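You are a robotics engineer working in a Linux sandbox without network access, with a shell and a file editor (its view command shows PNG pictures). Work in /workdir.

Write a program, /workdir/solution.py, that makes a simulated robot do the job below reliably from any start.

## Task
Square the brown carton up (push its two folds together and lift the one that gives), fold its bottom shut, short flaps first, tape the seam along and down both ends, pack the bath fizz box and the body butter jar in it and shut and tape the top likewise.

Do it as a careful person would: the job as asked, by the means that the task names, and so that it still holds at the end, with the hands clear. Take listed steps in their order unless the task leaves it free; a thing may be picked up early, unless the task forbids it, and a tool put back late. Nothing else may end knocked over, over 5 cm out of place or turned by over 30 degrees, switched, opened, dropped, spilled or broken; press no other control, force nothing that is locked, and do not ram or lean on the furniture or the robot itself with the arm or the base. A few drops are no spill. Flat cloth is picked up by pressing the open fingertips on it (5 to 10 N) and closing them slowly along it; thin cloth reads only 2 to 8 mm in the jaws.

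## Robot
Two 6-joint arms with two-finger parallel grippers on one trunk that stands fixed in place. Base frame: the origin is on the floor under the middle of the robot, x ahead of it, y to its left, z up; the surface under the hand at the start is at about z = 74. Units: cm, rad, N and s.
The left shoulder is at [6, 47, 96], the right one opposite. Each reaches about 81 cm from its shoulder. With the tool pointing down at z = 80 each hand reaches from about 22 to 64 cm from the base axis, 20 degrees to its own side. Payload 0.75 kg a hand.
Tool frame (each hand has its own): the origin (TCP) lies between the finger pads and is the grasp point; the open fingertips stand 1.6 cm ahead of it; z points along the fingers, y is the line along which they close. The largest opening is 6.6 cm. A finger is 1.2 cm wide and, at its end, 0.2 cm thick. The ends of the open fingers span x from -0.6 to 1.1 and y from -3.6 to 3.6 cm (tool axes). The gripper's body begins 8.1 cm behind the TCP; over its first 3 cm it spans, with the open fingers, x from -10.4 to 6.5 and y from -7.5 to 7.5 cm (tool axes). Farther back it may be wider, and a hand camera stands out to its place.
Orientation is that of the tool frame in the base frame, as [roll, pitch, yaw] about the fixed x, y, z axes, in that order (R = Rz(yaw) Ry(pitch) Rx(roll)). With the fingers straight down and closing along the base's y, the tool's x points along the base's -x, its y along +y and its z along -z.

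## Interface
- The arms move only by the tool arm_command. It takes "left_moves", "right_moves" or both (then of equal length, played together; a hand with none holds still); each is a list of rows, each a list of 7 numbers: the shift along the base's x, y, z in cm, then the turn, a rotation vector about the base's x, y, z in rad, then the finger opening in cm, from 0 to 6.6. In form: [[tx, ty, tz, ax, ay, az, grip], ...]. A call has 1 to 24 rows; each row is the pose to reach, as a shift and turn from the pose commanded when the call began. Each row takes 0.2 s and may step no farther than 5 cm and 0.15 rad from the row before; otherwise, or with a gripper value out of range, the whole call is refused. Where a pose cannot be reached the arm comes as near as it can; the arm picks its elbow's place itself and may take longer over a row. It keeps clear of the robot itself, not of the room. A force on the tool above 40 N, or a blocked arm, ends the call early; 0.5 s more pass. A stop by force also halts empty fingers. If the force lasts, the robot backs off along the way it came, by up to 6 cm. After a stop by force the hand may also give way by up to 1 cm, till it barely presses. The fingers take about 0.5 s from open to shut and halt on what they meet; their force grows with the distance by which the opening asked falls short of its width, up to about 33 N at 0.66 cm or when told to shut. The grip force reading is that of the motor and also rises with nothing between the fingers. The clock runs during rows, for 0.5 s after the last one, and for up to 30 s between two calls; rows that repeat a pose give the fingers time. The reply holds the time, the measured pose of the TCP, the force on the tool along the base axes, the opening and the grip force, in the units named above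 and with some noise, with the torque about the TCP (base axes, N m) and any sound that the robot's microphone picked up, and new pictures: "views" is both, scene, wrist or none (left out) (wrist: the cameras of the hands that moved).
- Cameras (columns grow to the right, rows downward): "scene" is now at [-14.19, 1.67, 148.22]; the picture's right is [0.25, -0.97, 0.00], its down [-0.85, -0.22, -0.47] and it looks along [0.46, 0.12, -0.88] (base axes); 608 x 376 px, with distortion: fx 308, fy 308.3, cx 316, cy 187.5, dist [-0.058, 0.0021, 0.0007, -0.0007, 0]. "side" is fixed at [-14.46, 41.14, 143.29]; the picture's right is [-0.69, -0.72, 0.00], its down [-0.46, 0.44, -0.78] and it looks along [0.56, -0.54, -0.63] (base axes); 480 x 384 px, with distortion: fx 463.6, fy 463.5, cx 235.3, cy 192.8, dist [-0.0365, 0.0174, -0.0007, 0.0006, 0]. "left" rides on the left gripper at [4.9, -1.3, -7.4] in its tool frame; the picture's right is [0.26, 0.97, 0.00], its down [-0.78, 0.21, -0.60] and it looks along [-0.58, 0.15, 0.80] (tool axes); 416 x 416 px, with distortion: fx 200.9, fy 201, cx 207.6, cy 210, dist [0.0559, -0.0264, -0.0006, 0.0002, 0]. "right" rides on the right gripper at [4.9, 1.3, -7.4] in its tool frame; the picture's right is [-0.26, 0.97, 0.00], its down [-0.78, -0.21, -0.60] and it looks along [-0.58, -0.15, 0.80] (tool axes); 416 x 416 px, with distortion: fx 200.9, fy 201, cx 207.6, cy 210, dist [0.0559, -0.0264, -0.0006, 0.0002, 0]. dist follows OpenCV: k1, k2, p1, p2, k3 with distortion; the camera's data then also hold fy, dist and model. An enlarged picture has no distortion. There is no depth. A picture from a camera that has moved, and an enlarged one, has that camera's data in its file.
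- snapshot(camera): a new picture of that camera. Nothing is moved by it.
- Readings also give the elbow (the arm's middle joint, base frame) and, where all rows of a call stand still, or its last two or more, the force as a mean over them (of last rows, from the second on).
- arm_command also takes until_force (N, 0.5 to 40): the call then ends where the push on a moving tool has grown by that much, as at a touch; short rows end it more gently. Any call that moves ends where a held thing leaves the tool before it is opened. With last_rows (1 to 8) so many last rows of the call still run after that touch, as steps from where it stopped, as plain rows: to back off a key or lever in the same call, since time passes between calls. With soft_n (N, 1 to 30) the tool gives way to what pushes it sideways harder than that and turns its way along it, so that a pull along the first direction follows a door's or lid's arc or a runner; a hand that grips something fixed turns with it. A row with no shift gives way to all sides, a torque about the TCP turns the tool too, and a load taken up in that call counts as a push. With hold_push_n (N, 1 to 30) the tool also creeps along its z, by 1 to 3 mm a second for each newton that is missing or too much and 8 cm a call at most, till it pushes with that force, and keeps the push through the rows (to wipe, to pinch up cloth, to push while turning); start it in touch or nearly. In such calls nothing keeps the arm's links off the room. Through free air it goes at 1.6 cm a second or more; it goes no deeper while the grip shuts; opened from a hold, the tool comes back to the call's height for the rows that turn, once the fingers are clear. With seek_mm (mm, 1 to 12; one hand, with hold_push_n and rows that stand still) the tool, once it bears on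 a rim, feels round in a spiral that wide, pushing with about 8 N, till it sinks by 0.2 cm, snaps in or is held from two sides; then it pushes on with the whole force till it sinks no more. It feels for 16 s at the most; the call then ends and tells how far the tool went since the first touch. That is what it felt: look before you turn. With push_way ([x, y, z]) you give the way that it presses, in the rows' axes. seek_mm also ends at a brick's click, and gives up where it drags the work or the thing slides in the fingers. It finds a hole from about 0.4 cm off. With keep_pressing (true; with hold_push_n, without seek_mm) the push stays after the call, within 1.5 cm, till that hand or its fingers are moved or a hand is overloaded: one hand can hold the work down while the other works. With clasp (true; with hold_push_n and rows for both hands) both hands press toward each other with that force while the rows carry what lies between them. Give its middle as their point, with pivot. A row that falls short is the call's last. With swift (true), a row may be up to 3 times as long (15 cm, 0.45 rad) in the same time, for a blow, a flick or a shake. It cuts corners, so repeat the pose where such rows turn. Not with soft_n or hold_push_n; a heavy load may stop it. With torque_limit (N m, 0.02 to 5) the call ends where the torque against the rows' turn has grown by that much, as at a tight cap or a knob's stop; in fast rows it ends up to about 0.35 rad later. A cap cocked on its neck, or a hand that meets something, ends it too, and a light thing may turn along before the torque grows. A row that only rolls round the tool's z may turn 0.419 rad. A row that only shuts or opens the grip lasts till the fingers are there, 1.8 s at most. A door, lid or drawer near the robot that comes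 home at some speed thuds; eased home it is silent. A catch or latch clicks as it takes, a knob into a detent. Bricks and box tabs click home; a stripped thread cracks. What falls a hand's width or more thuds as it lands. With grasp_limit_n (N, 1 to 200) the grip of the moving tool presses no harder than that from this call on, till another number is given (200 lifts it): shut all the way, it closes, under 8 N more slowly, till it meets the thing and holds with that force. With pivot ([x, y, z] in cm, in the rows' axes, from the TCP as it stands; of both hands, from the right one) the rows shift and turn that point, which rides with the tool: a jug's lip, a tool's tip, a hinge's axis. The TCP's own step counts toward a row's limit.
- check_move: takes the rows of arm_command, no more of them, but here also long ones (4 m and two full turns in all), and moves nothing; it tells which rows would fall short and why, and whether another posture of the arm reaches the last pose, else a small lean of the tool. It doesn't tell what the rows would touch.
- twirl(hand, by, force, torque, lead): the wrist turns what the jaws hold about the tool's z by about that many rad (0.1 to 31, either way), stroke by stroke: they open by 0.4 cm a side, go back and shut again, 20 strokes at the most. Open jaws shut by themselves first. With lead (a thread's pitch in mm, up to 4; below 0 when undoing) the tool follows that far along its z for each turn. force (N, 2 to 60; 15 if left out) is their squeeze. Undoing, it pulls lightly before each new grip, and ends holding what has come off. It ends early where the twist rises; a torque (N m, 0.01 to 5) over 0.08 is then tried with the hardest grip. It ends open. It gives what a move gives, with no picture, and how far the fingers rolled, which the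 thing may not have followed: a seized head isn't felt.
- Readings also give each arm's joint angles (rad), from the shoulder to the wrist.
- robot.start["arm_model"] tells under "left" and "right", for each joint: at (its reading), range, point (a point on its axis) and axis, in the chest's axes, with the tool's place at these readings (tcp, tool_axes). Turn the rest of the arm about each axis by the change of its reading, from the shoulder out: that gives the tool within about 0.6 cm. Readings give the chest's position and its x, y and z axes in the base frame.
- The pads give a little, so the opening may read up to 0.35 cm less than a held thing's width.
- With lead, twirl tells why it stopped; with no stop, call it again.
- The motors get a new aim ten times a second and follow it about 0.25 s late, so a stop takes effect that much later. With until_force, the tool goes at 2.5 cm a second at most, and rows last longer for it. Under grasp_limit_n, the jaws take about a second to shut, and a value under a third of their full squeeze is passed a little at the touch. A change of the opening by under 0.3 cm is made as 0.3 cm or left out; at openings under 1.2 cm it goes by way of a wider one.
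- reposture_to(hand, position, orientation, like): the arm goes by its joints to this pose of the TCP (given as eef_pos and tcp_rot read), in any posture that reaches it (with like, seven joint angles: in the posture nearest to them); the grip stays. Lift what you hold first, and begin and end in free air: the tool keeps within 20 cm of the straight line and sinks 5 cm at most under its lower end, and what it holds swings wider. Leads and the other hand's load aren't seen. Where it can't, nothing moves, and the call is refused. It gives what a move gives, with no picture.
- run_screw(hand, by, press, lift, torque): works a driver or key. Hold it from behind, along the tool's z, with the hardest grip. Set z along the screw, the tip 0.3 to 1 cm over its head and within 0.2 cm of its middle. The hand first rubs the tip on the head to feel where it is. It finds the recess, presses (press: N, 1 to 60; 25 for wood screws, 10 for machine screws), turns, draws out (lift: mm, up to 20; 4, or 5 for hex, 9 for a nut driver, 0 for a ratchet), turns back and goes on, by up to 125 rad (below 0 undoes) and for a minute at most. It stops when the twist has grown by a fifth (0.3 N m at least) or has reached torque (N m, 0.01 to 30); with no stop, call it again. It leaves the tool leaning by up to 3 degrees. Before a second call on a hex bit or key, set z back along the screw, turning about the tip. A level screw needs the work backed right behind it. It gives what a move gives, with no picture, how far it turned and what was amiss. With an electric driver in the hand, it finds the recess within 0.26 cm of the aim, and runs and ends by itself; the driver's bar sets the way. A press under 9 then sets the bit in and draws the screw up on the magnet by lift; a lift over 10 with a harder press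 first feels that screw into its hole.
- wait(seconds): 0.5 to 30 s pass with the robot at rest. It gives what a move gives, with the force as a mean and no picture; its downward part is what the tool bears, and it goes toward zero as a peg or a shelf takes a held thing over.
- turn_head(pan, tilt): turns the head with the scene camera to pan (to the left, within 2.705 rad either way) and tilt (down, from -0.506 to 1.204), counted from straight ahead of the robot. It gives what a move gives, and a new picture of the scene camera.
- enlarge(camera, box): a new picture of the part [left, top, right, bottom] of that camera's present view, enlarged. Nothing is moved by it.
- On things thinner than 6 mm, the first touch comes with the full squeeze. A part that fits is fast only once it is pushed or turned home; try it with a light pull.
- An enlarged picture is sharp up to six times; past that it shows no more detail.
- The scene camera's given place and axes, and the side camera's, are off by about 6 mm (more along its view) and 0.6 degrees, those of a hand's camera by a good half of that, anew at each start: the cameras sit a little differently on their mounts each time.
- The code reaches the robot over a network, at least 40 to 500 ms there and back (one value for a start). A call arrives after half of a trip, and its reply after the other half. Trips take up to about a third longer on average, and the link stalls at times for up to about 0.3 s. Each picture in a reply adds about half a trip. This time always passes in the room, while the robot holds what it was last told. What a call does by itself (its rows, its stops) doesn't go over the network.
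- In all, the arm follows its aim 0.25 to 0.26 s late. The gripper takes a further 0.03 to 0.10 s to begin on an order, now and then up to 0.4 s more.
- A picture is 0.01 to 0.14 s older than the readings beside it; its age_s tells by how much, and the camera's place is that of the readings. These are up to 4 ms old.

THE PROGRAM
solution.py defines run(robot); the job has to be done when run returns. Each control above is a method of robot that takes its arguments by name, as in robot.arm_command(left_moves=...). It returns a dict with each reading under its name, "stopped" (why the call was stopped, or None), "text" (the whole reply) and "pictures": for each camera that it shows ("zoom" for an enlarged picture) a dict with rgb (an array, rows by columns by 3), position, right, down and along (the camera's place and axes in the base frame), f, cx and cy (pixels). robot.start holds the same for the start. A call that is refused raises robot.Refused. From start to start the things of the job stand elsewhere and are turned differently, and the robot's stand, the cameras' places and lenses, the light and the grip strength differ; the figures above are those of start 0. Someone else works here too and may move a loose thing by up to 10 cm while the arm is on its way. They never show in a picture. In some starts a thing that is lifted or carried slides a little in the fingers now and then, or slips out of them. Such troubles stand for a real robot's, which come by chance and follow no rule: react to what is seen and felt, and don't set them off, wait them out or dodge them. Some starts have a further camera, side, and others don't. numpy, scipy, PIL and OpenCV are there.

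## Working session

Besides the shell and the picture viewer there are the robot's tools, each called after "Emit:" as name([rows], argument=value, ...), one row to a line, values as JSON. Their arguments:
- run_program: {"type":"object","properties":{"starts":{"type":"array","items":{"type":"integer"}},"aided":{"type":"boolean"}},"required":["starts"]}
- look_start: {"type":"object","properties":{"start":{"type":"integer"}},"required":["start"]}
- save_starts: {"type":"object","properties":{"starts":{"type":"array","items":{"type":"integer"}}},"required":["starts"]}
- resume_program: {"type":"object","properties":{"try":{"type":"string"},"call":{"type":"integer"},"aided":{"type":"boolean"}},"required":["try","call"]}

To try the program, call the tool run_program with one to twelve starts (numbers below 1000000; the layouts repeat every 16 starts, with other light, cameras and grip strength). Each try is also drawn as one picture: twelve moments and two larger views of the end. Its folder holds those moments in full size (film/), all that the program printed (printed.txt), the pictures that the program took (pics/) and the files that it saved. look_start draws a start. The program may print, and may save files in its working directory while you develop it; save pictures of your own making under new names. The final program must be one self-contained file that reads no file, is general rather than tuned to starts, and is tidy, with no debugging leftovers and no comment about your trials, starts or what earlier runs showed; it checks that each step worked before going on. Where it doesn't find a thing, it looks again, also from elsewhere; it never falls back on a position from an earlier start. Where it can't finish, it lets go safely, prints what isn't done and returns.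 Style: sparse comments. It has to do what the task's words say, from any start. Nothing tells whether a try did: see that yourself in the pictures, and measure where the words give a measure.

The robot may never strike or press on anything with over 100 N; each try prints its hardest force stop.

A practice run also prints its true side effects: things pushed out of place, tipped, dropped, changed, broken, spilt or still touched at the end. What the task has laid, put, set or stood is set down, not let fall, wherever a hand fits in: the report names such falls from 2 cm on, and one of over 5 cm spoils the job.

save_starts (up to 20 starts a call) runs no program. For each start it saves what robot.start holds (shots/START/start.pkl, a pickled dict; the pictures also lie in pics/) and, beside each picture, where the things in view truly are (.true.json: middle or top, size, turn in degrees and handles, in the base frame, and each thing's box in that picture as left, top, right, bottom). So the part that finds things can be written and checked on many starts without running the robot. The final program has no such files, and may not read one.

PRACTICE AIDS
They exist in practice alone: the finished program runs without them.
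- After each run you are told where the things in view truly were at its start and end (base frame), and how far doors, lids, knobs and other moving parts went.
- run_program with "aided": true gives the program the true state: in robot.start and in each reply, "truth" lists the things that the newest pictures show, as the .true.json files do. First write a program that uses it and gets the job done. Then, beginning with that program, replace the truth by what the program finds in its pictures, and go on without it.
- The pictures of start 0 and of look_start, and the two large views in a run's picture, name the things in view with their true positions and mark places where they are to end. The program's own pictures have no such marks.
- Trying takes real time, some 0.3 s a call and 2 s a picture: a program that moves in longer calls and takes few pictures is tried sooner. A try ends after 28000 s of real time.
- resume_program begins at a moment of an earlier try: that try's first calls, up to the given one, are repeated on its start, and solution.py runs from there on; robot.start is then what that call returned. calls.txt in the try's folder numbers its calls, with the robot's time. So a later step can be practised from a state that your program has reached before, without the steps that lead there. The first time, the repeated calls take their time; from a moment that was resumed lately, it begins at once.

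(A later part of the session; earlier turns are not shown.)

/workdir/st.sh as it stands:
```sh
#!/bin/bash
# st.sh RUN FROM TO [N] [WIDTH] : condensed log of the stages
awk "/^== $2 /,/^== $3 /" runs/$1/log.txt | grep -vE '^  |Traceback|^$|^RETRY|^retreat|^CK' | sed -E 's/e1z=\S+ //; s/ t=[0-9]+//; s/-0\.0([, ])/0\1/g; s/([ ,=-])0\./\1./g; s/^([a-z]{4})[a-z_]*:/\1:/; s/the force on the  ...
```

```bash
cd /workdir && ./st.sh 069_start29 9 17 200 | grep -vE '^sque|^roll:(2|3[0-6]|4[89])|^SEE (stan|tap|pack|good|close)|^spla|^pick:([789]|1[235])|^pack:(1[56]|2[123])' | sed -E 's/\| (box|jar) /\1 /g' | head -50
```

```text
== 9 turn_over
SEE carton turn_over:9 32,-7,-11,0,90,90,90,90 err .4,.0,.2,-2.4 F-0,-0,0,0
SEE carton roll_over:22 32,-7,-12,0,90,90,90,90 err .3,0,-.2,-2.4 F-0,-0,0,0
roll:47 c=39.6,-5.6 y-22 th=88 F[0 0 1 0] | l -5.3,11.3,-2.6 e=0,.1,0 F=10,-8,-7 | r -3.5,-11.0,-2.7 e=.1,.0,-.1 F=6,4,-11 
SEE carton turn_over:11 40,-6,-22,0,90,90,90,90 err .1,.1,.6,-2.5 F90,90,89,90 WRONG ROLL
== 10 splay
SEE carton splay:2 40,-6,-22,0,0,-0,0,0 err .1,.1,.1,-2.5 F-0,-0,-1,-0
SEE carton splay:10 40,-6,-22,0,0,-0,0,0 err .2,.1,.3,-2.5 F-0,-0,-1,-0
SEE carton splay:16 40,-5,-23,0,-48,-47,0,0 err .0,.1,.7,-2.5 F1,0,-1,-0
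== 11 pack_box
SEE carton pack:1 40,-5,-23,0,-48,-48,1,0 err .1,.1,.7,-2.5 F1,-0,0,0
pick:14 c=39.7,-5.5 y-24 th=88 F[-49 -48 - 0] | l -12.1,38.5,-4.7 e=0,0,0 F=3,-1,4 
pick:20 c=39.7,-5.5 y-24 th=88 F[-49 -48 - 0] | l -12.2,38.2,13.1 e=-.2,-.2,.1 F=0,1,-8 o=4.7/18 
SEE carton pack:17 40,-5,-24,0,-48,-48,1,0 err .2,.1,.4,-2.5 F1,-0,nan,0
pack:18 c=39.7,-5.5 y-24 th=88 F[-49 -48 1 0] | l -1.0,-2.2,1.1 e=.0,-.2,0 F=-6,12,-1 o=4.7/19 box -2.1,-2.4,.9 t1 jar -11.6,29.7,-4.8 t0 
pack:19 c=39.6,-5.5 y-24 th=88 F[-49 -48 1 0] | l -1.9,-2.0,-4.9 e=0,.1,-.1 F=13,-25,-6 o=4.7/19 box -2.9,-2.2,-5.1 t0 jar -11.5,29.7,-4.8 t0 
rele:2 c=39.6,-5.5 y-24 th=88 F[-49 -48 1 0] | l -1.7,-2.1,-4.5 e=.0,0,.3 F=8,-13,-4 
SEE carton pack:24 40,-5,-23,0,-48,-48,1,0 err .1,.1,.5,-2.5 F1,-0,0,0
== 12 pack_jar
SEE carton pack:1 40,-5,-24,0,-50,-47,2,2 err .1,.1,.5,-2.5 F-1,0,1,1
pick:14 c=39.6,-5.5 y-24 th=88 F[-49 -48 - 0] | l -10.1,31.3,-4.1 e=.2,0,.1 F=-7,5,4 
pick:20 c=39.6,-5.5 y-24 th=88 F[-49 -48 - 0] | l -10.4,31.3,13.3 e=0,.2,.1 F=0,0,-8 o=5.5/11 
SEE carton pack:17 40,-5,-24,0,-50,-47,2,2 err .1,.1,.5,-2.5 F-1,0,nan,1
pack:18 c=39.6,-5.5 y-24 th=88 F[-49 -48 1 0] | l 7.0,2.4,.6 e=-.2,.3,-1.1 F=-10,18,2 o=5.5/12 box -2.9,-2.2,-5.2 t0 jar 5.0,2.2,.0 t3 
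pack:19 c=38.1,-5.0 y-24 th=88 F[-49 -47 1 0] | l 9.3,2.1,-4.4 e=.1,-.2,-.1 F=1,-5,1 o=5.4/12 box -3.1,-2.3,-5.2 t0 jar 6.6,1.9,-3.8 t56 
rele:2 c=38.2,-4.9 y-23 th=88 F[-49 -47 1 0] | l 9.3,1.8,-4.3 e=.1,-.2,0 F=-14,20,2 
SEE carton pack:24 38,-5,-22,0,-50,-47,2,2 err .1,.1,.5,-2.5 F-1,0,1,1
== 13 make_room
SEE carton make_room:3 38,-5,-22,0,-48,-47,2,1 err .1,.2,.8,-2.5 F1,-0,1,1
== 14 splay
SEE carton splay:2 38,-5,-22,0,-49,-47,2,1 err .1,.1,.6,-2.5 F-0,0,1,1
== 15 fold_short_flaps
SEE carton fold_short_flaps:2 38,-5,-22,0,-48,-47,2,-1 err .0,.1,.8,-2.5 F1,-0,1,-1
fold:3 c=38.3,-4.8 y-23 th=88 F[-49 -47 1 0] | l -10.3,3.3,14.2 e=-.2,.1,-.2 F=0,-0,4 | r 13.5,-3.7,10.7 e=.2,-.1,-.2 F=-12,-6,-2 
SEE carton fold_short_flaps:4 38,-5,-23,0,-48,-47,2,-1 err .1,.1,.4,-2.5 F1,-0,1,-1
fold:5 c=38.3,-4.8 y-23 th=88 F[-49 -47 1 0] | l -10.1,-.2,1.6 e=0,0,-.2 F=0,-0,4 | r 13.1,0,5.6 e=-.1,.1,-.2 F=-14,-9,0 
fold:6 c=38.3,-4.8 y-23 th=88 F[-49 -47 1 0] | l -10.1,-.3,1.3 e=-.1,-.1,-.4 F=4,-9,-4 | r 13.3,-.1,5.6 e=.1,0,-.2 F=-1,-1,-3 
fold:7 c=38.3,-4.8 y-23 th=88 F[-49 -47 1 0] | l -8.0,-.2,1.3 e=.0,-.1,-.1 F=-6,11,1 
fold:8 c=38.0,-4.7 y-23 th=88 F[-49 -47 75 0] | r 8.9,.7,-.9 e=.1,.3,.7 F=-16,-10,8 
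fold:9 c=38.0,-4.7 y-23 th=88 F[-49 -47 75 0] | l -8.5,.1,7.4 e=.0,0,.1 F=0,0,-7 
fold:10 c=38.1,-4.8 y-23 th=88 F[-49 -47 75 86] | l -2.0,2.1,2.0 e=-.5,-.6,.3 F=-1,-5,7 
fold:11 c=39.6,-5.7 y-24 th=88 F[-49 -47 86 108] | l .1,2.5,-1.1 e=-.1,-.5,.6 F=-11,13,8 
fold:12 c=39.7,-5.7 y-24 th=88 F[-49 -47 86 109] | r 10.1,-6.7,9.0 e=.0,.0,.2 F=16,8,-2 
fold:13 c=39.7,-5.7 y-24 th=88 F[-49 -47 86 109] | r 6.1,-15.8,11.7 e=.1,.1,.8 F=11,3,-1 
SEE carton fold_short_flaps:14 40,-6,-23,0,-50,-48,93,109 err .1,.1,.4,-2.5 F-1,-0,7,0
== 16 fold_right_flap
SEE carton fold_right_flap:2 40,-6,-23,0,-50,-48,93,109 err .2,.2,.3,-2.5 F-1,-1,7,0
fold:4 c=39.7,-5.7 y-24 th=88 F[-49 -47 86 109] | r 7.5,-16.4,10.4 e=.0,-.1,0 F=2,2,4 
fold:5 c=39.7,-5.7 y-24 th=88 F[-49 -47 86 109] | r 7.4,-14.9,7.2 e=-.1,0,.1 F=3,-0,4 
fold:6 c=39.7,-5.7 y-24 th=88 F[-49 -47 86 109] | r 7.5,-14.9,7.0 e=0,-.1,-.2 F=-4,-2,3 
```

```bash
cd /workdir && wc -l dev/*.py && cat dev/core.py
```

```text
    25 dev/an.py
    19 dev/col.py
    19 dev/cont.py
   337 dev/core.py
   236 dev/core_old.py
   115 dev/dbg.py
    21 dev/e1.py
    88 dev/e10.py
    87 dev/e11.py
    42 dev/e12.py
    45 dev/e13.py
    64 dev/e14.py
    60 dev/e15.py
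    61 dev/e16.py
    62 dev/e17.py
    83 dev/e18.py
    26 dev/e19.py
    31 dev/e2.py
    33 dev/e20.py
    17 dev/e3.py
    32 dev/e4.py
    53 dev/e5.py
    23 dev/e6.py
    19 dev/e7.py
    48 dev/e8.py
    85 dev/e9.py
    25 dev/fric.py
   158 dev/hooks.py
   764 dev/job.py
   725 dev/job_067.py
   764 dev/job_068.py
   575 dev/job_old.py
    24 dev/kin.py
    26 dev/lay.py
    99 dev/lib0.py
    45 dev/mock.py
    14 dev/off.py
    24 dev/poses.py
    13 dev/qmap.py
    18 dev/reach.py
    26 dev/reach2.py
     6 dev/rect.py
    21 dev/stiff.py
    28 dev/stub.py
     6 dev/t1.py
    20 dev/t2.py
    31 dev/t3.py
    28 dev/t4.py
    14 dev/t5.py
    47 dev/t6.py
    15 dev/t7.py
    59 dev/things.py
   379 dev/vision.py
    58 dev/vision0.py
   360 dev/vision_067.py
    19 dev/x.py
    30 dev/x1.py
  6152 total
from contextlib import suppress
from dataclasses import dataclass, replace

import cv2
import numpy as np
from scipy.optimize import least_squares
from scipy.spatial.transform import Rotation as Rot

HANDS = ('left', 'right')
X, Y, Z = np.eye(3)
TIP = 1.6
STIFFNESS = np.array([130, 300, 400, 45, 80, 30]) * 100


class Trouble(Exception):
    """A step that cannot be carried out."""


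class Stopped(Trouble):
    """A move that ended on force."""


class Dropped(Trouble):
    """A held thing has left the fingers."""


def vec(*v):
    return np.array(v, float)


def unit(v):
    v = np.asarray(v, float)
    return v / np.linalg.norm(v)


def expm(w):
    return cv2.Rodrigues(np.asarray(w, float))[0]


def logm(R):
    return Rot.from_matrix(R).as_rotvec()


def turn(axis, deg):
    return expm(unit(axis) * np.radians(deg))


def heading(deg):
    return turn(Z, deg) @ X


def frame(z, x=None, y=None):
    z = unit(z)
    if x is None:
        x = np.cross(y, z)
    x = unit(x - z * (x @ z))
    return np.column_stack([x, np.cross(z, x), z])


DOWN = frame(-Z, y=Y)


def about_y(a):
    return expm(Y * a)


def about_z(a):
    return expm(Z * a)


class Arm:
    """Kinematics of one arm, and the lag that friction gives its joints."""

    def __init__(self, start, side):
        model = start['arm_model'][side]
        self.used = [i for i, a in enumerate(model['axis']) if np.any(a)]
        points = np.array(model['point'])[self.used] + start['chest position']
        self.limits = np.array(model['range'])[self.used]
        self.shoulder = points[1]
        self.upper = np.linalg.norm(points[2] - points[1])
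        self.fore = np.linalg.norm(points[4] - points[2])
        self.hand = np.linalg.norm(vec(*model['tcp']) + start['chest position'] - points[4])
        upper, ahead = points[2] - points[1], np.cross(model['axis'][self.used[1]], Z)
        self.crook = np.arctan2(upper @ ahead, upper[2]) - model['at'][self.used[1]]
        self.sense = np.sign(model['axis'][0][2])
        self.grip = start[side + '_opening']
        self.trim = np.zeros((2, 6))
        self.load = None

    def links(self, q):
        """Elbow, wrist, and the tool's position and orientation."""
        s = self.sense
        base = about_z(s * q[0])
        fore = base @ about_y(q[1] + q[2])
        R = fore @ about_z(s * q[3]) @ about_y(q[4]) @ about_z(s * q[5])
        elbow = self.shoulder + self.upper * (base @ about_y(q[1] + self.crook))[:, 2]
        wrist = elbow + self.fore * fore[:, 2]
        return elbow, wrist, wrist + self.hand * R[:, 2], R

    def fk(self, q):
        return self.links(q)[2:]

    def ik(self, p, R, bend=1, roll=0.0):
        """Joints with the wrist bent the given way, or None. The last one may stop a little short."""
        w = p - self.hand * R[:, 2] - self.shoulder
        d, a, b = np.linalg.norm(w), self.upper, self.fore
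        if not 10 < d < a + b - 0.5:
            return None
        aim, drop = np.arctan2(w[1], w[0]), np.arccos(w[2] / d)
        q2 = drop - np.arccos((a * a + d * d - b * b) / (2 * a * d)) - self.crook
        pitch = drop + np.arccos((b * b + d * d - a * a) / (2 * b * d))
        M = (about_z(aim) @ about_y(pitch)).T @ R
        s = self.sense
        q = vec(s * aim, q2, pitch - q2, s * np.arctan2(bend * M[1, 2], bend * M[0, 2]),
                bend * np.arccos(np.clip(M[2, 2], -1, 1)), s * np.arctan2(bend * M[2, 1], -bend * M[2, 0]))
        limit = self.limits[5, 1] - 0.05
        q[5] = np.clip(min((k for k in q[5] + 2 * np.pi * np.arange(-1, 2) if abs(k) < limit + 0.35),
                           key=lambda k: abs(k - roll)), -limit, limit)
        return q if self.slack(q) > 0.04 else None

    def within(self, p, R, grip):
        """Draws a pose that is a little too far away back toward the shoulder."""
        back = unit(self.shoulder + self.hand * R[:, 2] - p)
        for d in np.arange(0, 4, 0.25):
            if self.nearest(p + (d - 0.25) * back, R, self.q) is not None:
                return p + d * back, R, grip
        return p, R, grip

    def slack(self, q):
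        return min((q - self.limits[:, 0]).min(), (self.limits[:, 1] - q).min())

    def nearest(self, p, R, q):
        found = [s for s in (self.ik(p, R, 1, q[5]), self.ik(p, R, -1, q[5])) if s is not None]
        return min(found, key=lambda s: np.abs(s - q).max(), default=None)

    def sag(self, q):
        """How far the joints give under what the hand carries."""
        if not self.load:
            return 0
        weight, point = self.load
        heights = np.array([p[2] + R[2] @ point for p, R in map(self.fk, q + np.eye(7, 6) / 1e4)])
        return 1e4 * (heights[:6] - heights[6]) * weight / STIFFNESS

    def lag_band(self, q):
        reach = np.hypot(*(self.links(q)[1] - self.shoulder)[:2])
        return vec((-4, 1, -3, -6, -5, -6), (3, 8 + 0.8 * reach, 17, 3, 6, 4)) / 1e3 + self.trim


class Rig:
    """Cartesian moves of both arms, with their friction made up for."""

    def __init__(self, robot):
        self.robot = robot
        self.read = robot.start
        self.heard = ''
        self.cams = dict(robot.start.get('pictures') or {})
        self.arm = {h: Arm(robot.start, h) for h in HANDS}
        for h in HANDS:
            self.sync(h)

    def pos(self, h):
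        return vec(*self.read[h + '_eef_pos'])

    def rot(self, h):
        return Rot.from_euler('xyz', self.read[h + '_tcp_rot']).as_matrix()

    def tip(self, h):
        return self.pos(h) + TIP * self.rot(h)[:, 2]

    def joints(self, h):
        return np.array(self.read[h + '_joint angles'])[self.arm[h].used]

    def force(self, h):
        return vec(*self.read[h + '_force'])

    def opening(self, h):
        return self.read[h + '_opening']

    def lag(self, h):
        return self.pos(h) - self.arm[h].p

    def take(self, reply):
        if 'left_eef_pos' in reply:
            self.read = reply
        self.cams.update(reply.get('pictures') or {})
        self.heard += str(reply.get('heard') or '')
        return reply

    def sync(self, h):
        """After a stop the arm holds where it is."""
        a = self.arm[h]
        a.q = self.joints(h)
        a.off = np.mean(a.lag_band(a.q), axis=0)
        a.p, a.R = a.fk(a.q)
        a.sent = a.fk(a.q - a.off + a.sag(a.q))

    def repose(self, h, q=None):
        """Goes to these joints by the robot's own means; the commanded pose is then known."""
        a = self.arm[h]
        q = self.joints(h) if q is None else q
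        p, R = a.fk(q)
        like = np.zeros(7)
        like[a.used] = q
        self.take(self.robot.reposture_to(hand=h, position=p.tolist(), like=like.tolist(),
                                          orientation=Rot.from_matrix(R).as_euler('xyz').tolist()))
        self.sync(h)
        a.sent, a.off = (p, R), a.q - q

    def stretch(self, start, aim, speed, spin, free):
        """Joints, row by row: along a straight line, or (`free`) by the joints."""
        ends = {h: self.arm[h].fk(q) for h, q in start.items()}
        swing = {h: logm(aim[h][1] @ ends[h][1].T) for h in start}

        def joints(h, k, near):
            a, (p, R) = self.arm[h], ends[h]
            if free:
                q = a.ik(*aim[h][:2], np.sign(start[h][4]), start[h][5])
                q = None if q is None else start[h] + (q - start[h]) * k
            else:
                q = a.nearest(p + (aim[h][0] - p) * k, expm(swing[h] * k) @ R, near)
            if q is None:
                raise Trouble(f'the {h} hand cannot reach {np.round(aim[h][0])}')
            return q

        n = max(max(np.linalg.norm(aim[h][0] - ends[h][0]) / speed,
                    np.linalg.norm(swing[h]) / spin) for h in start)
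        n = max(1, int(np.ceil(n / 0.2 - 1e-3)))
        rows, done, todo = [start], 0.0, [k / n for k in range(n, 0, -1)]
        while todo:
            row = {h: joints(h, todo[-1], rows[-1][h]) for h in start}
            if max(np.abs(row[h] - rows[-1][h]).max() for h in start) < 0.22:
                rows.append(row)
                done = todo.pop()
            elif todo[-1] - done > 0.002:
                todo.append((done + todo[-1]) / 2)
            else:
                raise Trouble('a wrist would have to flip over')
        return rows[1:]

    def plan(self, paths, speed, spin, free):
        """Rows of (aim, joints, lag, pose to send, grip) for each hand."""
        rows = {h: [] for h in paths}
        last = {h: (self.arm[h].p, self.arm[h].R, self.arm[h].grip) for h in paths}
        q, off = ({h: getattr(self.arm[h], key) for h in paths} for key in ('q', 'off'))
        for step in zip(*paths.values()):
            last = {h: self.arm[h].within(*(old if new is None else new for new, old in zip(s, last[h])))
                    for h, s in zip(paths, step)}
            for row in self.stretch(dict(q), last, speed, spin, free):
                for h, new in row.items():
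                    a = self.arm[h]
                    low, high = a.lag_band(new)
                    off[h] = np.clip(off[h] - 6 * (new - q[h]), np.minimum(low, off[h]), np.maximum(high, off[h]))
                    q[h] = new
                    rows[h].append((a.fk(new), new, off[h], a.fk(new - off[h] + a.sag(new)), last[h][2]))
        return rows

    def move(self, paths, speed=14.0, spin=0.55, free=False, **options):
        """Follows lists of (position, orientation, grip), None for 'as it is'. False if stopped."""
        for h in paths if free else ():
            self.arm[h].trim[:] = 0
        rows = self.plan(paths, min(speed, 20), min(spin, 0.65), free)
        sent = {h: self.arm[h].sent for h in rows}
        ready = []
        for step in zip(*rows.values()):
            step = dict(zip(rows, step))
            swing = {h: logm(r[3][1] @ sent[h][1].T) for h, r in step.items()}
            n = int(max(max(np.linalg.norm(r[3][0] - sent[h][0]) / 4.9, np.linalg.norm(swing[h]) / 0.148)
                        for h, r in step.items())) + 1
            for k in range(1, n + 1):
                ready.append({h: (*r[:3], (sent[h][0] + (r[3][0] - sent[h][0]) * k / n,
                                           expm(swing[h] * k / n) @ sent[h][1]), *r[4:])
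                              for h, r in step.items()})
            sent = {h: r[3] for h, r in step.items()}
        for i in range(0, len(ready), 24):
            part = ready[i:i + 24]
            moves = {h + '_moves': [[*(r[h][3][0] - self.arm[h].sent[0]).tolist(),
                                     *logm(r[h][3][1] @ self.arm[h].sent[1].T).tolist(),
                                     float(np.clip(r[h][4], 0, 6.6))] for r in part] for h in rows}
            reply = self.take(self.robot.arm_command(**moves, **options))
            for h, r in part[-1].items():
                a = self.arm[h]
                (a.p, a.R), a.q, a.off, a.sent, a.grip = r
            short = [h for h in rows if any(k.startswith(h + ' hand out of reach') for k in reply)]
            if reply['stopped'] or short:
                for h in rows if reply['stopped'] else short:
                    self.sync(h)
                return False
        return True

    def swing(self, poses, bend, **options):
        """Goes by the joints to poses with the wrists bent the given way."""
        before, after = {}, {}
        for h, (p, R, grip) in poses.items():
            a = self.arm[h]
            q = a.ik(p, R, bend)
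            if q is None:
                raise Trouble(f'the {h} hand cannot reach {np.round(p)}')
            if a.q[4] * bend < 0:
                ways = np.clip((bend * vec(-0.3, 0.3) - a.q[4]) / (q[4] - a.q[4]), 0, 1)
                near, after[h] = (a.q + (q - a.q) * k for k in ways)
                before[h] = [(*a.fk(near), grip)]
        if before:
            self.move(before, free=True, **options)
        for h, q in after.items():
            self.repose(h, q)
        return self.move({h: [pose] for h, pose in poses.items()}, free=True, **options)

    def go(self, h, p=None, R=None, grip=None, **options):
        return self.move({h: [(p, R, grip)]}, **options)

    def shift(self, h, d, **options):
        return self.go(h, self.arm[h].p + d, **options)

    def settle(self, *hands):
        """In free air: takes up what the hands are still off their aims."""
        for h in hands:
            a = self.arm[h]
            now = self.joints(h)
            band, lag = a.lag_band(now), a.off + now - a.q
            for edge, out in enumerate((-1, 1)):
                beyond = out * (lag - band[edge])
                a.trim[edge] += out * np.where(beyond > 0, beyond, beyond / 2 * (out * (a.off - band[edge]) > -1e-4))
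            a.q, a.off = now, lag
        self.move({h: [(None, None, None)] for h in hands})


def project(cam, points):
    d = np.asarray(points, float) - cam['position']
    depth = np.maximum(d @ cam['along'], 1)
    x, y = d @ cam['right'] / depth, d @ cam['down'] / depth
    if 'dist' in cam:
        k1, k2, p1, p2, k3 = cam['dist']
        r2 = np.minimum(x * x + y * y, 2)
        s = 1 + k1 * r2 + k2 * r2 ** 2 + k3 * r2 ** 3
        x, y = (x * s + 2 * p1 * x * y + p2 * (r2 + 2 * x * x),
                y * s + p1 * (r2 + 2 * y * y) + 2 * p2 * x * y)
    return np.stack([cam['cx'] + cam['f'] * x, cam['cy'] + cam.get('fy', cam['f']) * y], -1)
```

```bash
cd /workdir && cat dev/things.py
```

```text
TABLE = 74.0
SIDE = {'left': 1, 'right': -1}
LYING, BOTTOM_UP, ON_END, TOP_UP = 0, 90, 180, 270
OPEN, SHUT = (0, 0, 0, 0), (90, 90, 90, 90)
ROLLER, GRIP, HELD_AT = vec(23.5, -3.4, 0), vec(5, 0, 0.2), vec(3.7, 0, -0.4)
TIPPED = turn(X, 180) @ turn(Y, 52)


def wrap(deg, period=360):
    return (deg + period / 2) % period - period / 2


def bearing(v):
    return np.degrees(np.arctan2(v[1], v[0]))


@dataclass
class Flat:
    """The flat carton; yaw points from the short panel on top to the long one."""
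    mid: np.ndarray
    yaw: float


@dataclass
class Carton:
    """The opened carton. Flaps are the upper left, right, far and near one; 90 is shut."""
    mid: np.ndarray
    yaw: float
    roll: float
    skew: float = 0.0
    flaps: tuple = OPEN

    @property
    def U(self):
        return heading(self.yaw)

    @property
    def V(self):
        return heading(self.yaw + 90)

    def at(self, u, v, h):
        """A point along, across and above the middle of the rim."""
        return self.mid + u * self.U + v * self.V + (h + (15.8 if self.roll == BOTTOM_UP else 8.4)) * Z


@dataclass
class Good:
    """A thing to pack: the middle of its top, the heading of its length, and its height."""
    top: np.ndarray
    yaw: float
    height: float


def swept(angle, r, off):
    """Inward and upward place of a point r along a flap and `off` outside it."""
    a = np.radians(angle)
    return r * np.sin(a) - off * np.cos(a), r * np.cos(a) + off * np.sin(a)
```

```bash
cd /workdir && sed -n 1,400p dev/job.py
```

```text
PARK = {('left', 1): (vec(28, 20, 107), DOWN, 6.6),
        ('right', 1): (vec(28, -29, 107), turn(X, 15) @ DOWN, 6.6),
        ('right', -1): (vec(28, -29, 107), frame(turn(X, 20) @ -Z, x=X), 6.6)}
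ASIDE = (vec(30, -50, 106), *PARK['right', -1][1:])
SWING, LYING_AT = vec(39, -44, 109), vec(34.5, -7, TABLE)
FAST = dict(speed=20, spin=0.65)


def tip_at(p, R, grip=None):
    return p - TIP * R[:, 2], R, grip


def raised(pose, by):
    return pose[0] + by * Z, *pose[1:]


def inward(h, yaw, tilt):
    """A hand that leans away from the middle, with its small camera outside."""
    return turn(Z, yaw) @ frame(turn(X, -SIDE[h] * tilt) @ -Z, x=SIDE[h] * Y)


def leaning(way, tilt):
    return frame(way * np.sin(np.radians(tilt)) - Z * np.cos(np.radians(tilt)), x=-way)


def on_long_flap(c, h, angle, tilt, r=5.6, off=0.4, u=0.0):
    side = SIDE[h]
    inside, up = swept(angle, r, off)
    return tip_at(c.at(u, side * (7.7 - inside), 0.4 + up), frame(turn(c.U, -side * tilt) @ -Z, x=-side * c.V), 0)


def astride(c, angle, tilt, opening, r=5.7, ahead=0.0):
    """The right fingers about the right flap; the outer one is `ahead` of its face."""
    inside, up = swept(angle, r, 0.18 - ahead)
    R = frame(turn(c.U, tilt) @ -Z, x=-c.U)
    return tip_at(c.at(7.3, inside - 7.7, 0.4 + up) + R[:, 1] * opening / 2, R, opening)


def on_end(c, h, u, v, up, opening=6.6, lean=26):
    """Fingers spread along the carton, with the one nearer to the robot at u, v, up."""
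    side = SIDE[h]
    M = turn(c.U, -13 if h == 'left' else 24) @ turn(c.V, -side * lean)
    return tip_at(c.at(u, v, up) + M @ c.U * opening / 2, frame(M @ -Z, x=M @ c.V * -side), opening)


def on_far_flap(c, angle):
    """In the end the second finger stands behind the far wall, where it keeps the carton from sliding."""
    inside, up = swept(angle, np.interp(angle, (30, 100), (5.9, 4.6)), 0.3)
    inside += np.interp(angle, (0, 15, 45, 75), (0, 0.8, 0.8, 0))
    return on_end(c, 'right', 10.68 - inside, -0.5, up, np.interp(angle, (15, 60), (1, 5.6)),
                  np.interp(angle, (0, 60), (12, 25)))


def on_near_flap(c, angle):
    inside, up = swept(angle, 5.9, 0.3)
    return on_end(c, 'left', inside - 10.68, np.interp(angle, (40, 90), (-0.3, 2.3)), up)


def on_last_flap(c, angle, r=None):
    """The open left hand ends with a fingertip on each long flap."""
    inside, up = swept(angle, r or np.interp(angle, (-50, 30, 90), (6.2, 5.6, 4.3)), 0.3)
    M = turn(c.U, -np.interp(angle, (-60, 0, 75), (32, 20, 0))) @ turn(c.V, -np.interp(angle, (0, 80), (0, 30)))
    return tip_at(c.at(-6.5, 7.7 - inside, 0.4 + up) - 3.3 * M @ c.V, frame(M @ -Z, x=M @ -c.U), 6.6)


def seen(what, found):
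    if found is None:
        raise Trouble(f'the {what} is not to be seen')
    return found


def check_unmoved(before, now):
    if np.linalg.norm(now.mid - before.mid) > 1.5 or abs(wrap(now.yaw - before.yaw)) > 6:
        raise Trouble('the carton has been moved')


def stands(c, goal, distance, yaw, skew):
    return (c.roll == goal.roll and np.linalg.norm(c.mid - goal.mid) < distance
            and abs(c.yaw - goal.yaw) < yaw and abs(c.skew) < skew)


class Job:
    """Each step starts from a new look, so that it can be tried again."""

    def __init__(self, robot):
        self.rig = Rig(robot)
        self.eyes = Eyes(self.rig)
        self.flat = self.carton = self.span = None
        self.gun = self.gun_place = self.held = self.picked_at = None
        self.goods = {}
        self.pinned = False

    def both(self, *steps, **options):
        rig = self.rig
        rig.move({h: [step[h] for step in steps] for h in steps[0]}, **options)
        stopped = rig.read['stopped']
        for h in HANDS:
            if rig.arm[h].load and rig.read[h + '_gripper_force'] < 4:
                self.pause(1.5)
            if rig.arm[h].load and rig.opening(h) < 1:
                rig.arm[h].load = None
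                raise Dropped(f'the {h} hand has lost what it held')
        if stopped:
            raise Stopped(stopped)

    def path(self, h, *poses, **options):
        self.both(*[{h: pose} for pose in poses], **options)

    def fly(self, poses):
        """Through free air; an arm that ends far off has lost its commanded pose."""
        for _ in range(2):
            self.both(poses, free=True, **FAST)
            lost = [h for h in poses if np.linalg.norm(self.rig.lag(h)) > 1.2]
            if not lost:
                return
            for h in lost:
                self.rig.repose(h)

    def pause(self, seconds):
        self.rig.take(self.rig.robot.wait(seconds=seconds))

    def park(self, *hands):
        self.fly({h: PARK[h, np.sign(self.rig.arm[h].q[4])] for h in hands or HANDS})

    def retreat(self, *hands):
        """Draws empty hands back along their fingers and parks them; a hand that holds something only rises."""
        rig = self.rig
        for h in hands:
            loaded = rig.arm[h].load
            back = rig.pos(h) - (0 if loaded else 4) * rig.rot(h)[:, 2]
            grip = 0 if loaded else max(rig.opening(h) + 1, 3)
            with suppress(Trouble):
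                rig.move({h: [(rig.pos(h), None, grip), (back, None, None)]}, speed=5, grasp_limit_n=12 if loaded and h == 'left' else 200)
                rig.go(h, vec(*back[:2], max(back[2], 112 if loaded and h == 'right' else 103)), speed=10)
        for h in hands:
            if not rig.arm[h].load:
                rig.repose(h)
                rig.swing({h: PARK[h, 1]}, 1, **FAST)
        self.pinned &= 'left' not in hands

    def persist(self, step, hands):
        for tries_left in (3, 2, 1, 0):
            try:
                return step()
            except Trouble:
                if not tries_left:
                    raise
                self.retreat(*hands)

    def pinch(self, across):
        """How far the two hands are held apart against their aims."""
        return (self.rig.lag('left') - self.rig.lag('right')) @ across

    def squeeze(self, hands, across, first, last, force):
        """Brings the hands together step by step; the gap at which they press, or None."""
        for gap in np.arange(first, last, -0.2):
            self.both(hands(gap), speed=2)
            pinch = self.pinch(across)
            if pinch > force / 10 or pinch > 0.3 and (self.rig.force('left') - self.rig.force('right')) @ across > 2 * force:
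                return gap

    def touch_down(self, hands):
        """The heights, as they are read, at which the fingertips meet the table."""
        rig, height, floor = self.rig, dict.fromkeys(HANDS, 1.5), {}
        while len(floor) < 2:
            before = {h: rig.tip(h)[2] for h in HANDS if h not in floor}
            for h in before:
                height[h] -= 0.2
            self.both(hands(height), speed=2)
            for h, z in before.items():
                pressing = rig.lag(h)[2] > 0.2 or rig.force(h)[2] > 12
                if pressing and z - rig.tip(h)[2] < 0.07 or rig.force(h)[2] > 18 or height[h] < -1.5:
                    floor[h] = rig.tip(h)[2] - TABLE
        return floor

    def look(self, flaps=None, loose=OPEN):
        guess = replace(self.carton, flaps=flaps or self.carton.flaps)
        self.carton = seen('carton', self.eyes.carton(guess, loose))
        return self.carton

    def look_flat(self):
        self.flat = seen('flat carton', self.eyes.flat(self.flat))
        return self.flat

    def look_for(self, name):
        good = self.eyes.good(name, self.goods.get(name))
        if good is None:
            self.fly({'left': (vec(26, 40, 110), DOWN, 6.6)})
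            good = self.eyes.good(name)
            self.park('left')
        self.goods[name] = seen(name, good)
        return good

    def survey(self):
        for h in HANDS:
            self.rig.repose(h)
        self.rig.swing({'right': ASIDE}, -1, **FAST)
        self.park('left')
        self.eyes.calibrate()
        box, jar = self.look_for('box'), self.look_for('jar')
        p, R = self.gun = self.gun_place = seen('tape gun', self.eyes.gun())
        goods = min(jar.top[1] - 2.9, box.top[1] - np.abs(heading(box.yaw))[:2] @ (2.4, 6.3))
        self.span = (p + R @ vec(12.9, 2.6, 0))[1] + 5.4, goods

    def drag(self, flat, goal, angle):
        """Slides and turns the flat carton under two fingertips."""
        across = heading(90 - angle / 2)
        reach = 1 / np.max(np.abs(turn(Z, -flat.yaw) @ across)[:2] / (13, 8.5))

        def hands(k, z):
            mid, arm = flat.mid + (goal - flat.mid) * k, turn(Z, angle * k) @ across * reach
            return {h: tip_at(mid + s * arm + z * Z, inward(h, 0, 22), 0) for h, s in SIDE.items()}

        self.fly(hands(0, 12))
        self.both(hands(0, 2.5))
        check_unmoved(flat, self.look_flat())
        self.flat = Flat(goal, flat.yaw + angle)
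        press = dict(hold_push_n=4, push_way=[0, 0, -1])
        self.both(*[hands(0, 2.5)] * 10, **press)
        self.both(*[hands(k, 2.5) for k in np.linspace(0, 1, 7)[1:]], speed=7, **press)
        self.both(hands(1, 6), speed=6)
        for h in HANDS:
            self.rig.repose(h)
        self.both(hands(1, 14), speed=20)
        self.park()

    def arrange(self):
        """Brings the flat carton between the hands, with a fold toward each."""
        right, left = self.span
        low, high = right + 22.5, left - 30
        goal = vec(34, min(max(low, -10), high) if low < high else (low + high) / 2, TABLE)
        middle = vec(38.5, (left + right) / 2, TABLE)
        for _ in range(6):
            flat = self.look_flat()
            angle = wrap(-90 - flat.yaw)
            if abs(angle) < 7 and np.all(np.abs(flat.mid - goal)[:2] < (3, 1.5)):
                return flat
            if abs(angle) > 35 and np.linalg.norm(flat.mid - middle) > 3:
                self.drag(flat, middle, 0)
            else:
                self.drag(flat, goal if abs(angle) < 110 else middle, np.clip(angle, -100, 100))
        raise Trouble('the flat carton does not slide into place')

    def lift_fold(self, flat, rise):
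        """Pushes the folds together, level with their creases, and lifts the right one. True if it gave."""
        rig, yaw = self.rig, flat.yaw + 90
        V = heading(yaw + 90)

        def folds(y, height, up=0.0):
            return {h: tip_at(flat.mid + SIDE[h] * y * V + (height[h] + up * (h == 'right')) * Z, inward(h, yaw, 22), 0)
                    for h in HANDS}

        def apart():
            return np.linalg.norm(rig.tip('left') - rig.tip('right'))

        high, low = dict.fromkeys(HANDS, 12), dict.fromkeys(HANDS, 1.75)
        self.fly(folds(20.2, high))
        self.both(folds(20.2, {h: 4 for h in HANDS}))
        check_unmoved(flat, self.look_flat())
        self.both(folds(20.2, low))
        rig.settle(*HANDS)
        floor = self.touch_down(lambda height: folds(20.2, height))
        self.both(folds(19.9, {h: z + 0.4 for h, z in floor.items()}, 0.3), folds(19.2, floor, rise), speed=2)
        pushed = y = self.squeeze(lambda y: folds(y, floor, rise), V, 18.6, 16.3, 20)
        if pushed:
            flat_span, pinch = apart(), self.pinch(V)
            for up, share in ((1.5, 1), (3, 1), (4.3, 0.9), (5.4, 0.8), (6.4, 0.7), (7.2, 0.6)):
                y -= np.clip((pinch * share - self.pinch(V)) / 2, 0, 0.5) + up / 50
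                self.both(folds(y, floor, rise + up), speed=2.5)
            if 0.55 < flat_span - apart() < 2.8:
                return True
            self.both(folds(pushed + 0.4, floor, rise + 0.5), speed=3)
        self.both(folds(20, low), folds(20, high), speed=8)
        self.park()
        return False

    def bend_square(self, flat):
        """Carries the two folds on till the carton is past square, and lays it on a short wall."""
        rig, yaw = self.rig, flat.yaw + 90
        U, V = heading(yaw), heading(yaw + 90)

        def folds(corner, rise, k=1.0, under=1.0, inside=0.1):
            slopes = rise, corner - rise
            tilts = np.interp(rise, (10, 65), (22, 40)), np.interp(rise, (25, 65, 76), (22, 38, 50))
            foot = (flat.mid - 3 * V) * (1 - k) + (LYING_AT + 7.5 * V) * k
            poses = {}
            for (h, side), wall, slope, tilt in zip(SIDE.items(), (21, 15), slopes, tilts):
                fold = foot + turn(U, side * slope) @ V * side * wall + side * V * (corner / 400 - inside)
                R = inward(h, yaw, tilt)
                below = turn(U, -side * min(tilt, 90 - slope)) @ -Z * under
                poses[h] = tip_at(fold + below + 0.6 * R[:, 0], R, 0)
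            return poses

        off = {h: rig.pos(h) - pose[0] for h, pose in folds(29, 0, 0, 0, 0).items()}

        def carry(*state):
            self.both({h: (p + off[h], R, 0) for h, (p, R, _) in folds(*state).items()}, speed=5)
            for h in HANDS:
                if rig.force(h)[2] > 15:
                    off[h] += 0.7 * rig.lag(h)[2] * Z

        for corner in (37, 46, 56, 68, 80, 92, 104, 114, 122, 127, 130, 133, 136, 139, 142):
            carry(corner, np.interp(corner, (29, 60, 135), (0, 20, 67)), np.interp(corner, (45, 114), (0, 1)),
                  np.interp(corner, (29, 56, 92, 122), (0, 0.5, 0.8, 1.6)), np.interp(corner, (35, 60), (0.4, 0.1)))
            if corner > 120 and self.pinch(V) > 0.6:
                break
        self.pause(20)
        for corner, rise in ((124, 69), (114, 72), (106, 76), (100, 80), (95, 84)):
            carry(corner, rise, 1, np.interp(corner, (95, 114), (0.8, 1.6)))
        left, right = (rig.arm[h].p for h in HANDS)
        self.both({'left': (left + V, None, None), 'right': (right - 4 * V, None, None)}, speed=3)
        self.both({'left': (left + 9 * V + 8 * Z, None, None), 'right': (right - 9 * V + 22 * Z, None, None)}, speed=20)
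        self.park()

    def square_up(self):
        for rise in (0.4, 0.25, 0.55, 0.4, 0.1, 0.3):
            self.carton = self.carton and self.eyes.carton(self.carton)
            if self.carton:
                return
            flat = self.arrange()
            if self.lift_fold(flat, rise):
                self.carton = Carton(LYING_AT, flat.yaw + 90, LYING, 5)
                self.bend_square(flat)
        raise Trouble('the carton does not open')

    def roll_over(self, first, goal, grasp, thumb, lean, force):
        """Clasps the long walls and turns the carton to the goal; a shut hand serves as a pivot."""
        rig, start = self.rig, self.carton
        angle, soft = goal.roll - first, first == LYING
        outline = np.array([(u, 0, z) for u in (-11.9 if soft else -4.5, 11.9) for z in (-10.85, 10.85)])
        wide = 8 * np.tan(np.radians(min(abs(start.skew), 35))) * (start.roll == LYING)

        def hands(share, lift, gap, end=goal):
            k = np.interp(share, (0, 1), ((start.roll - first) / angle, 1))
            A = turn(Z, start.yaw + (end.yaw - start.yaw) * share)
            Q = A @ turn(Y, first + angle * k)
            mid = start.mid + (end.mid - start.mid) * share + (lift - (outline @ Q[2]).min()) * Z + Q @ grasp
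            poses = {}
            for h in HANDS:
                pivot = h == 'left' and not soft
                x = -Z if pivot else A @ turn(Y, thumb + angle * k) @ Z
                out, t = SIDE[h] * A @ Y, np.radians(np.interp(k, (0, 0.1, 0.85, 1), lean[h]))
                wall = out * (7.87 + gap + 0.6 * abs(np.sin(t))) - SIDE[h] * np.radians(end.skew) * 7.5 * A @ X
                poses[h] = tip_at(mid + wall, frame(x * np.sin(t) - out * np.cos(t), x=x), 0 if pivot else 6.6)
            return poses

        rig.swing(hands(0, 14, 7), -1, **FAST)
        check_unmoved(start, self.look())
        self.both(hands(0, 0, 3.5 + wide / 2))
        rig.settle(*HANDS)
        self.both(hands(0, 0, 1.2), speed=4)
        gap = self.squeeze(lambda gap: hands(0, 0, gap), start.V, 0.4, -3, force)
        if gap is None:
            raise Trouble('the carton is not between the hands')
        pinch = self.pinch(start.V)
        self.both(hands(0, 3, gap), speed=4)
        for ks in np.linspace(0, 1, angle // 10 + 1)[1:].reshape(-1, 3):
            gap -= np.clip((pinch - self.pinch(start.V)) / 2, 0, 0.2) * soft
            self.both(*[hands(k, np.interp(k, (0.8, 1), (3, 1.3)), gap) for k in ks], speed=8)
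        self.carton = end = goal
        for lift in np.arange(0.7, -2.5 if soft else 0, -0.4):
            self.both(hands(1, lift, gap), speed=3)
            if max(rig.lag(h)[2] for h in HANDS) > 0.05:
                break
        for _ in range(3 * soft):
            c = self.eyes.carton(self.carton)
            if c is None or stands(c, goal, 0.8, 3, 1.8) or not stands(c, goal, 5, 14, 22):
                break
            new = Carton(end.mid + np.clip(goal.mid - c.mid, -3, 3), end.yaw + np.clip(goal.yaw - c.yaw, -6, 6),
                         goal.roll, end.skew - c.skew)
            self.both(hands(1, lift + 0.6, gap, end), hands(1, lift + 0.6, gap, new), hands(1, lift, gap, new), speed=2.5)
            end = new
        self.both(hands(1, lift, 3, end), speed=3)
        self.both(hands(1, 16, 7, end), speed=20)
        rig.swing({h: PARK[h, 1] for h in HANDS}, 1, **FAST)

    def stand_up(self):
        def stance():
            c = self.carton
            self.carton = c and self.eyes.stance(replace(c, roll=LYING), replace(c, roll=BOTTOM_UP))
            return self.carton

        goal = Carton(vec(32.5, -6, TABLE), -14, BOTTOM_UP)
        if not stance():
            self.square_up()
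        self.roll_over(LYING, goal, vec(-2, 0, 3.5), 90, {'left': (0, 0, 0, 0), 'right': (0, 0, 0, 0)}, 15)
        if not stands(seen('carton', stance()), goal, 3, 8, 5):
            raise Trouble('the carton does not stand square in its place')

    def turn_over(self):
        def stance():
            """Its outline is the same either way up; the tape tells which."""
            guesses = [replace(self.carton, roll=roll, flaps=SHUT) for roll in (BOTTOM_UP, ON_END)]
            c = seen('carton', self.eyes.stance(*guesses))
            self.carton = c if c.roll == ON_END or self.eyes.taped(c) else replace(c, roll=TOP_UP, flaps=OPEN)
            return self.carton

        goal = Carton(vec(35.5, np.clip(self.span[1] - 14, -6, -4), TABLE), -18, TOP_UP)
```

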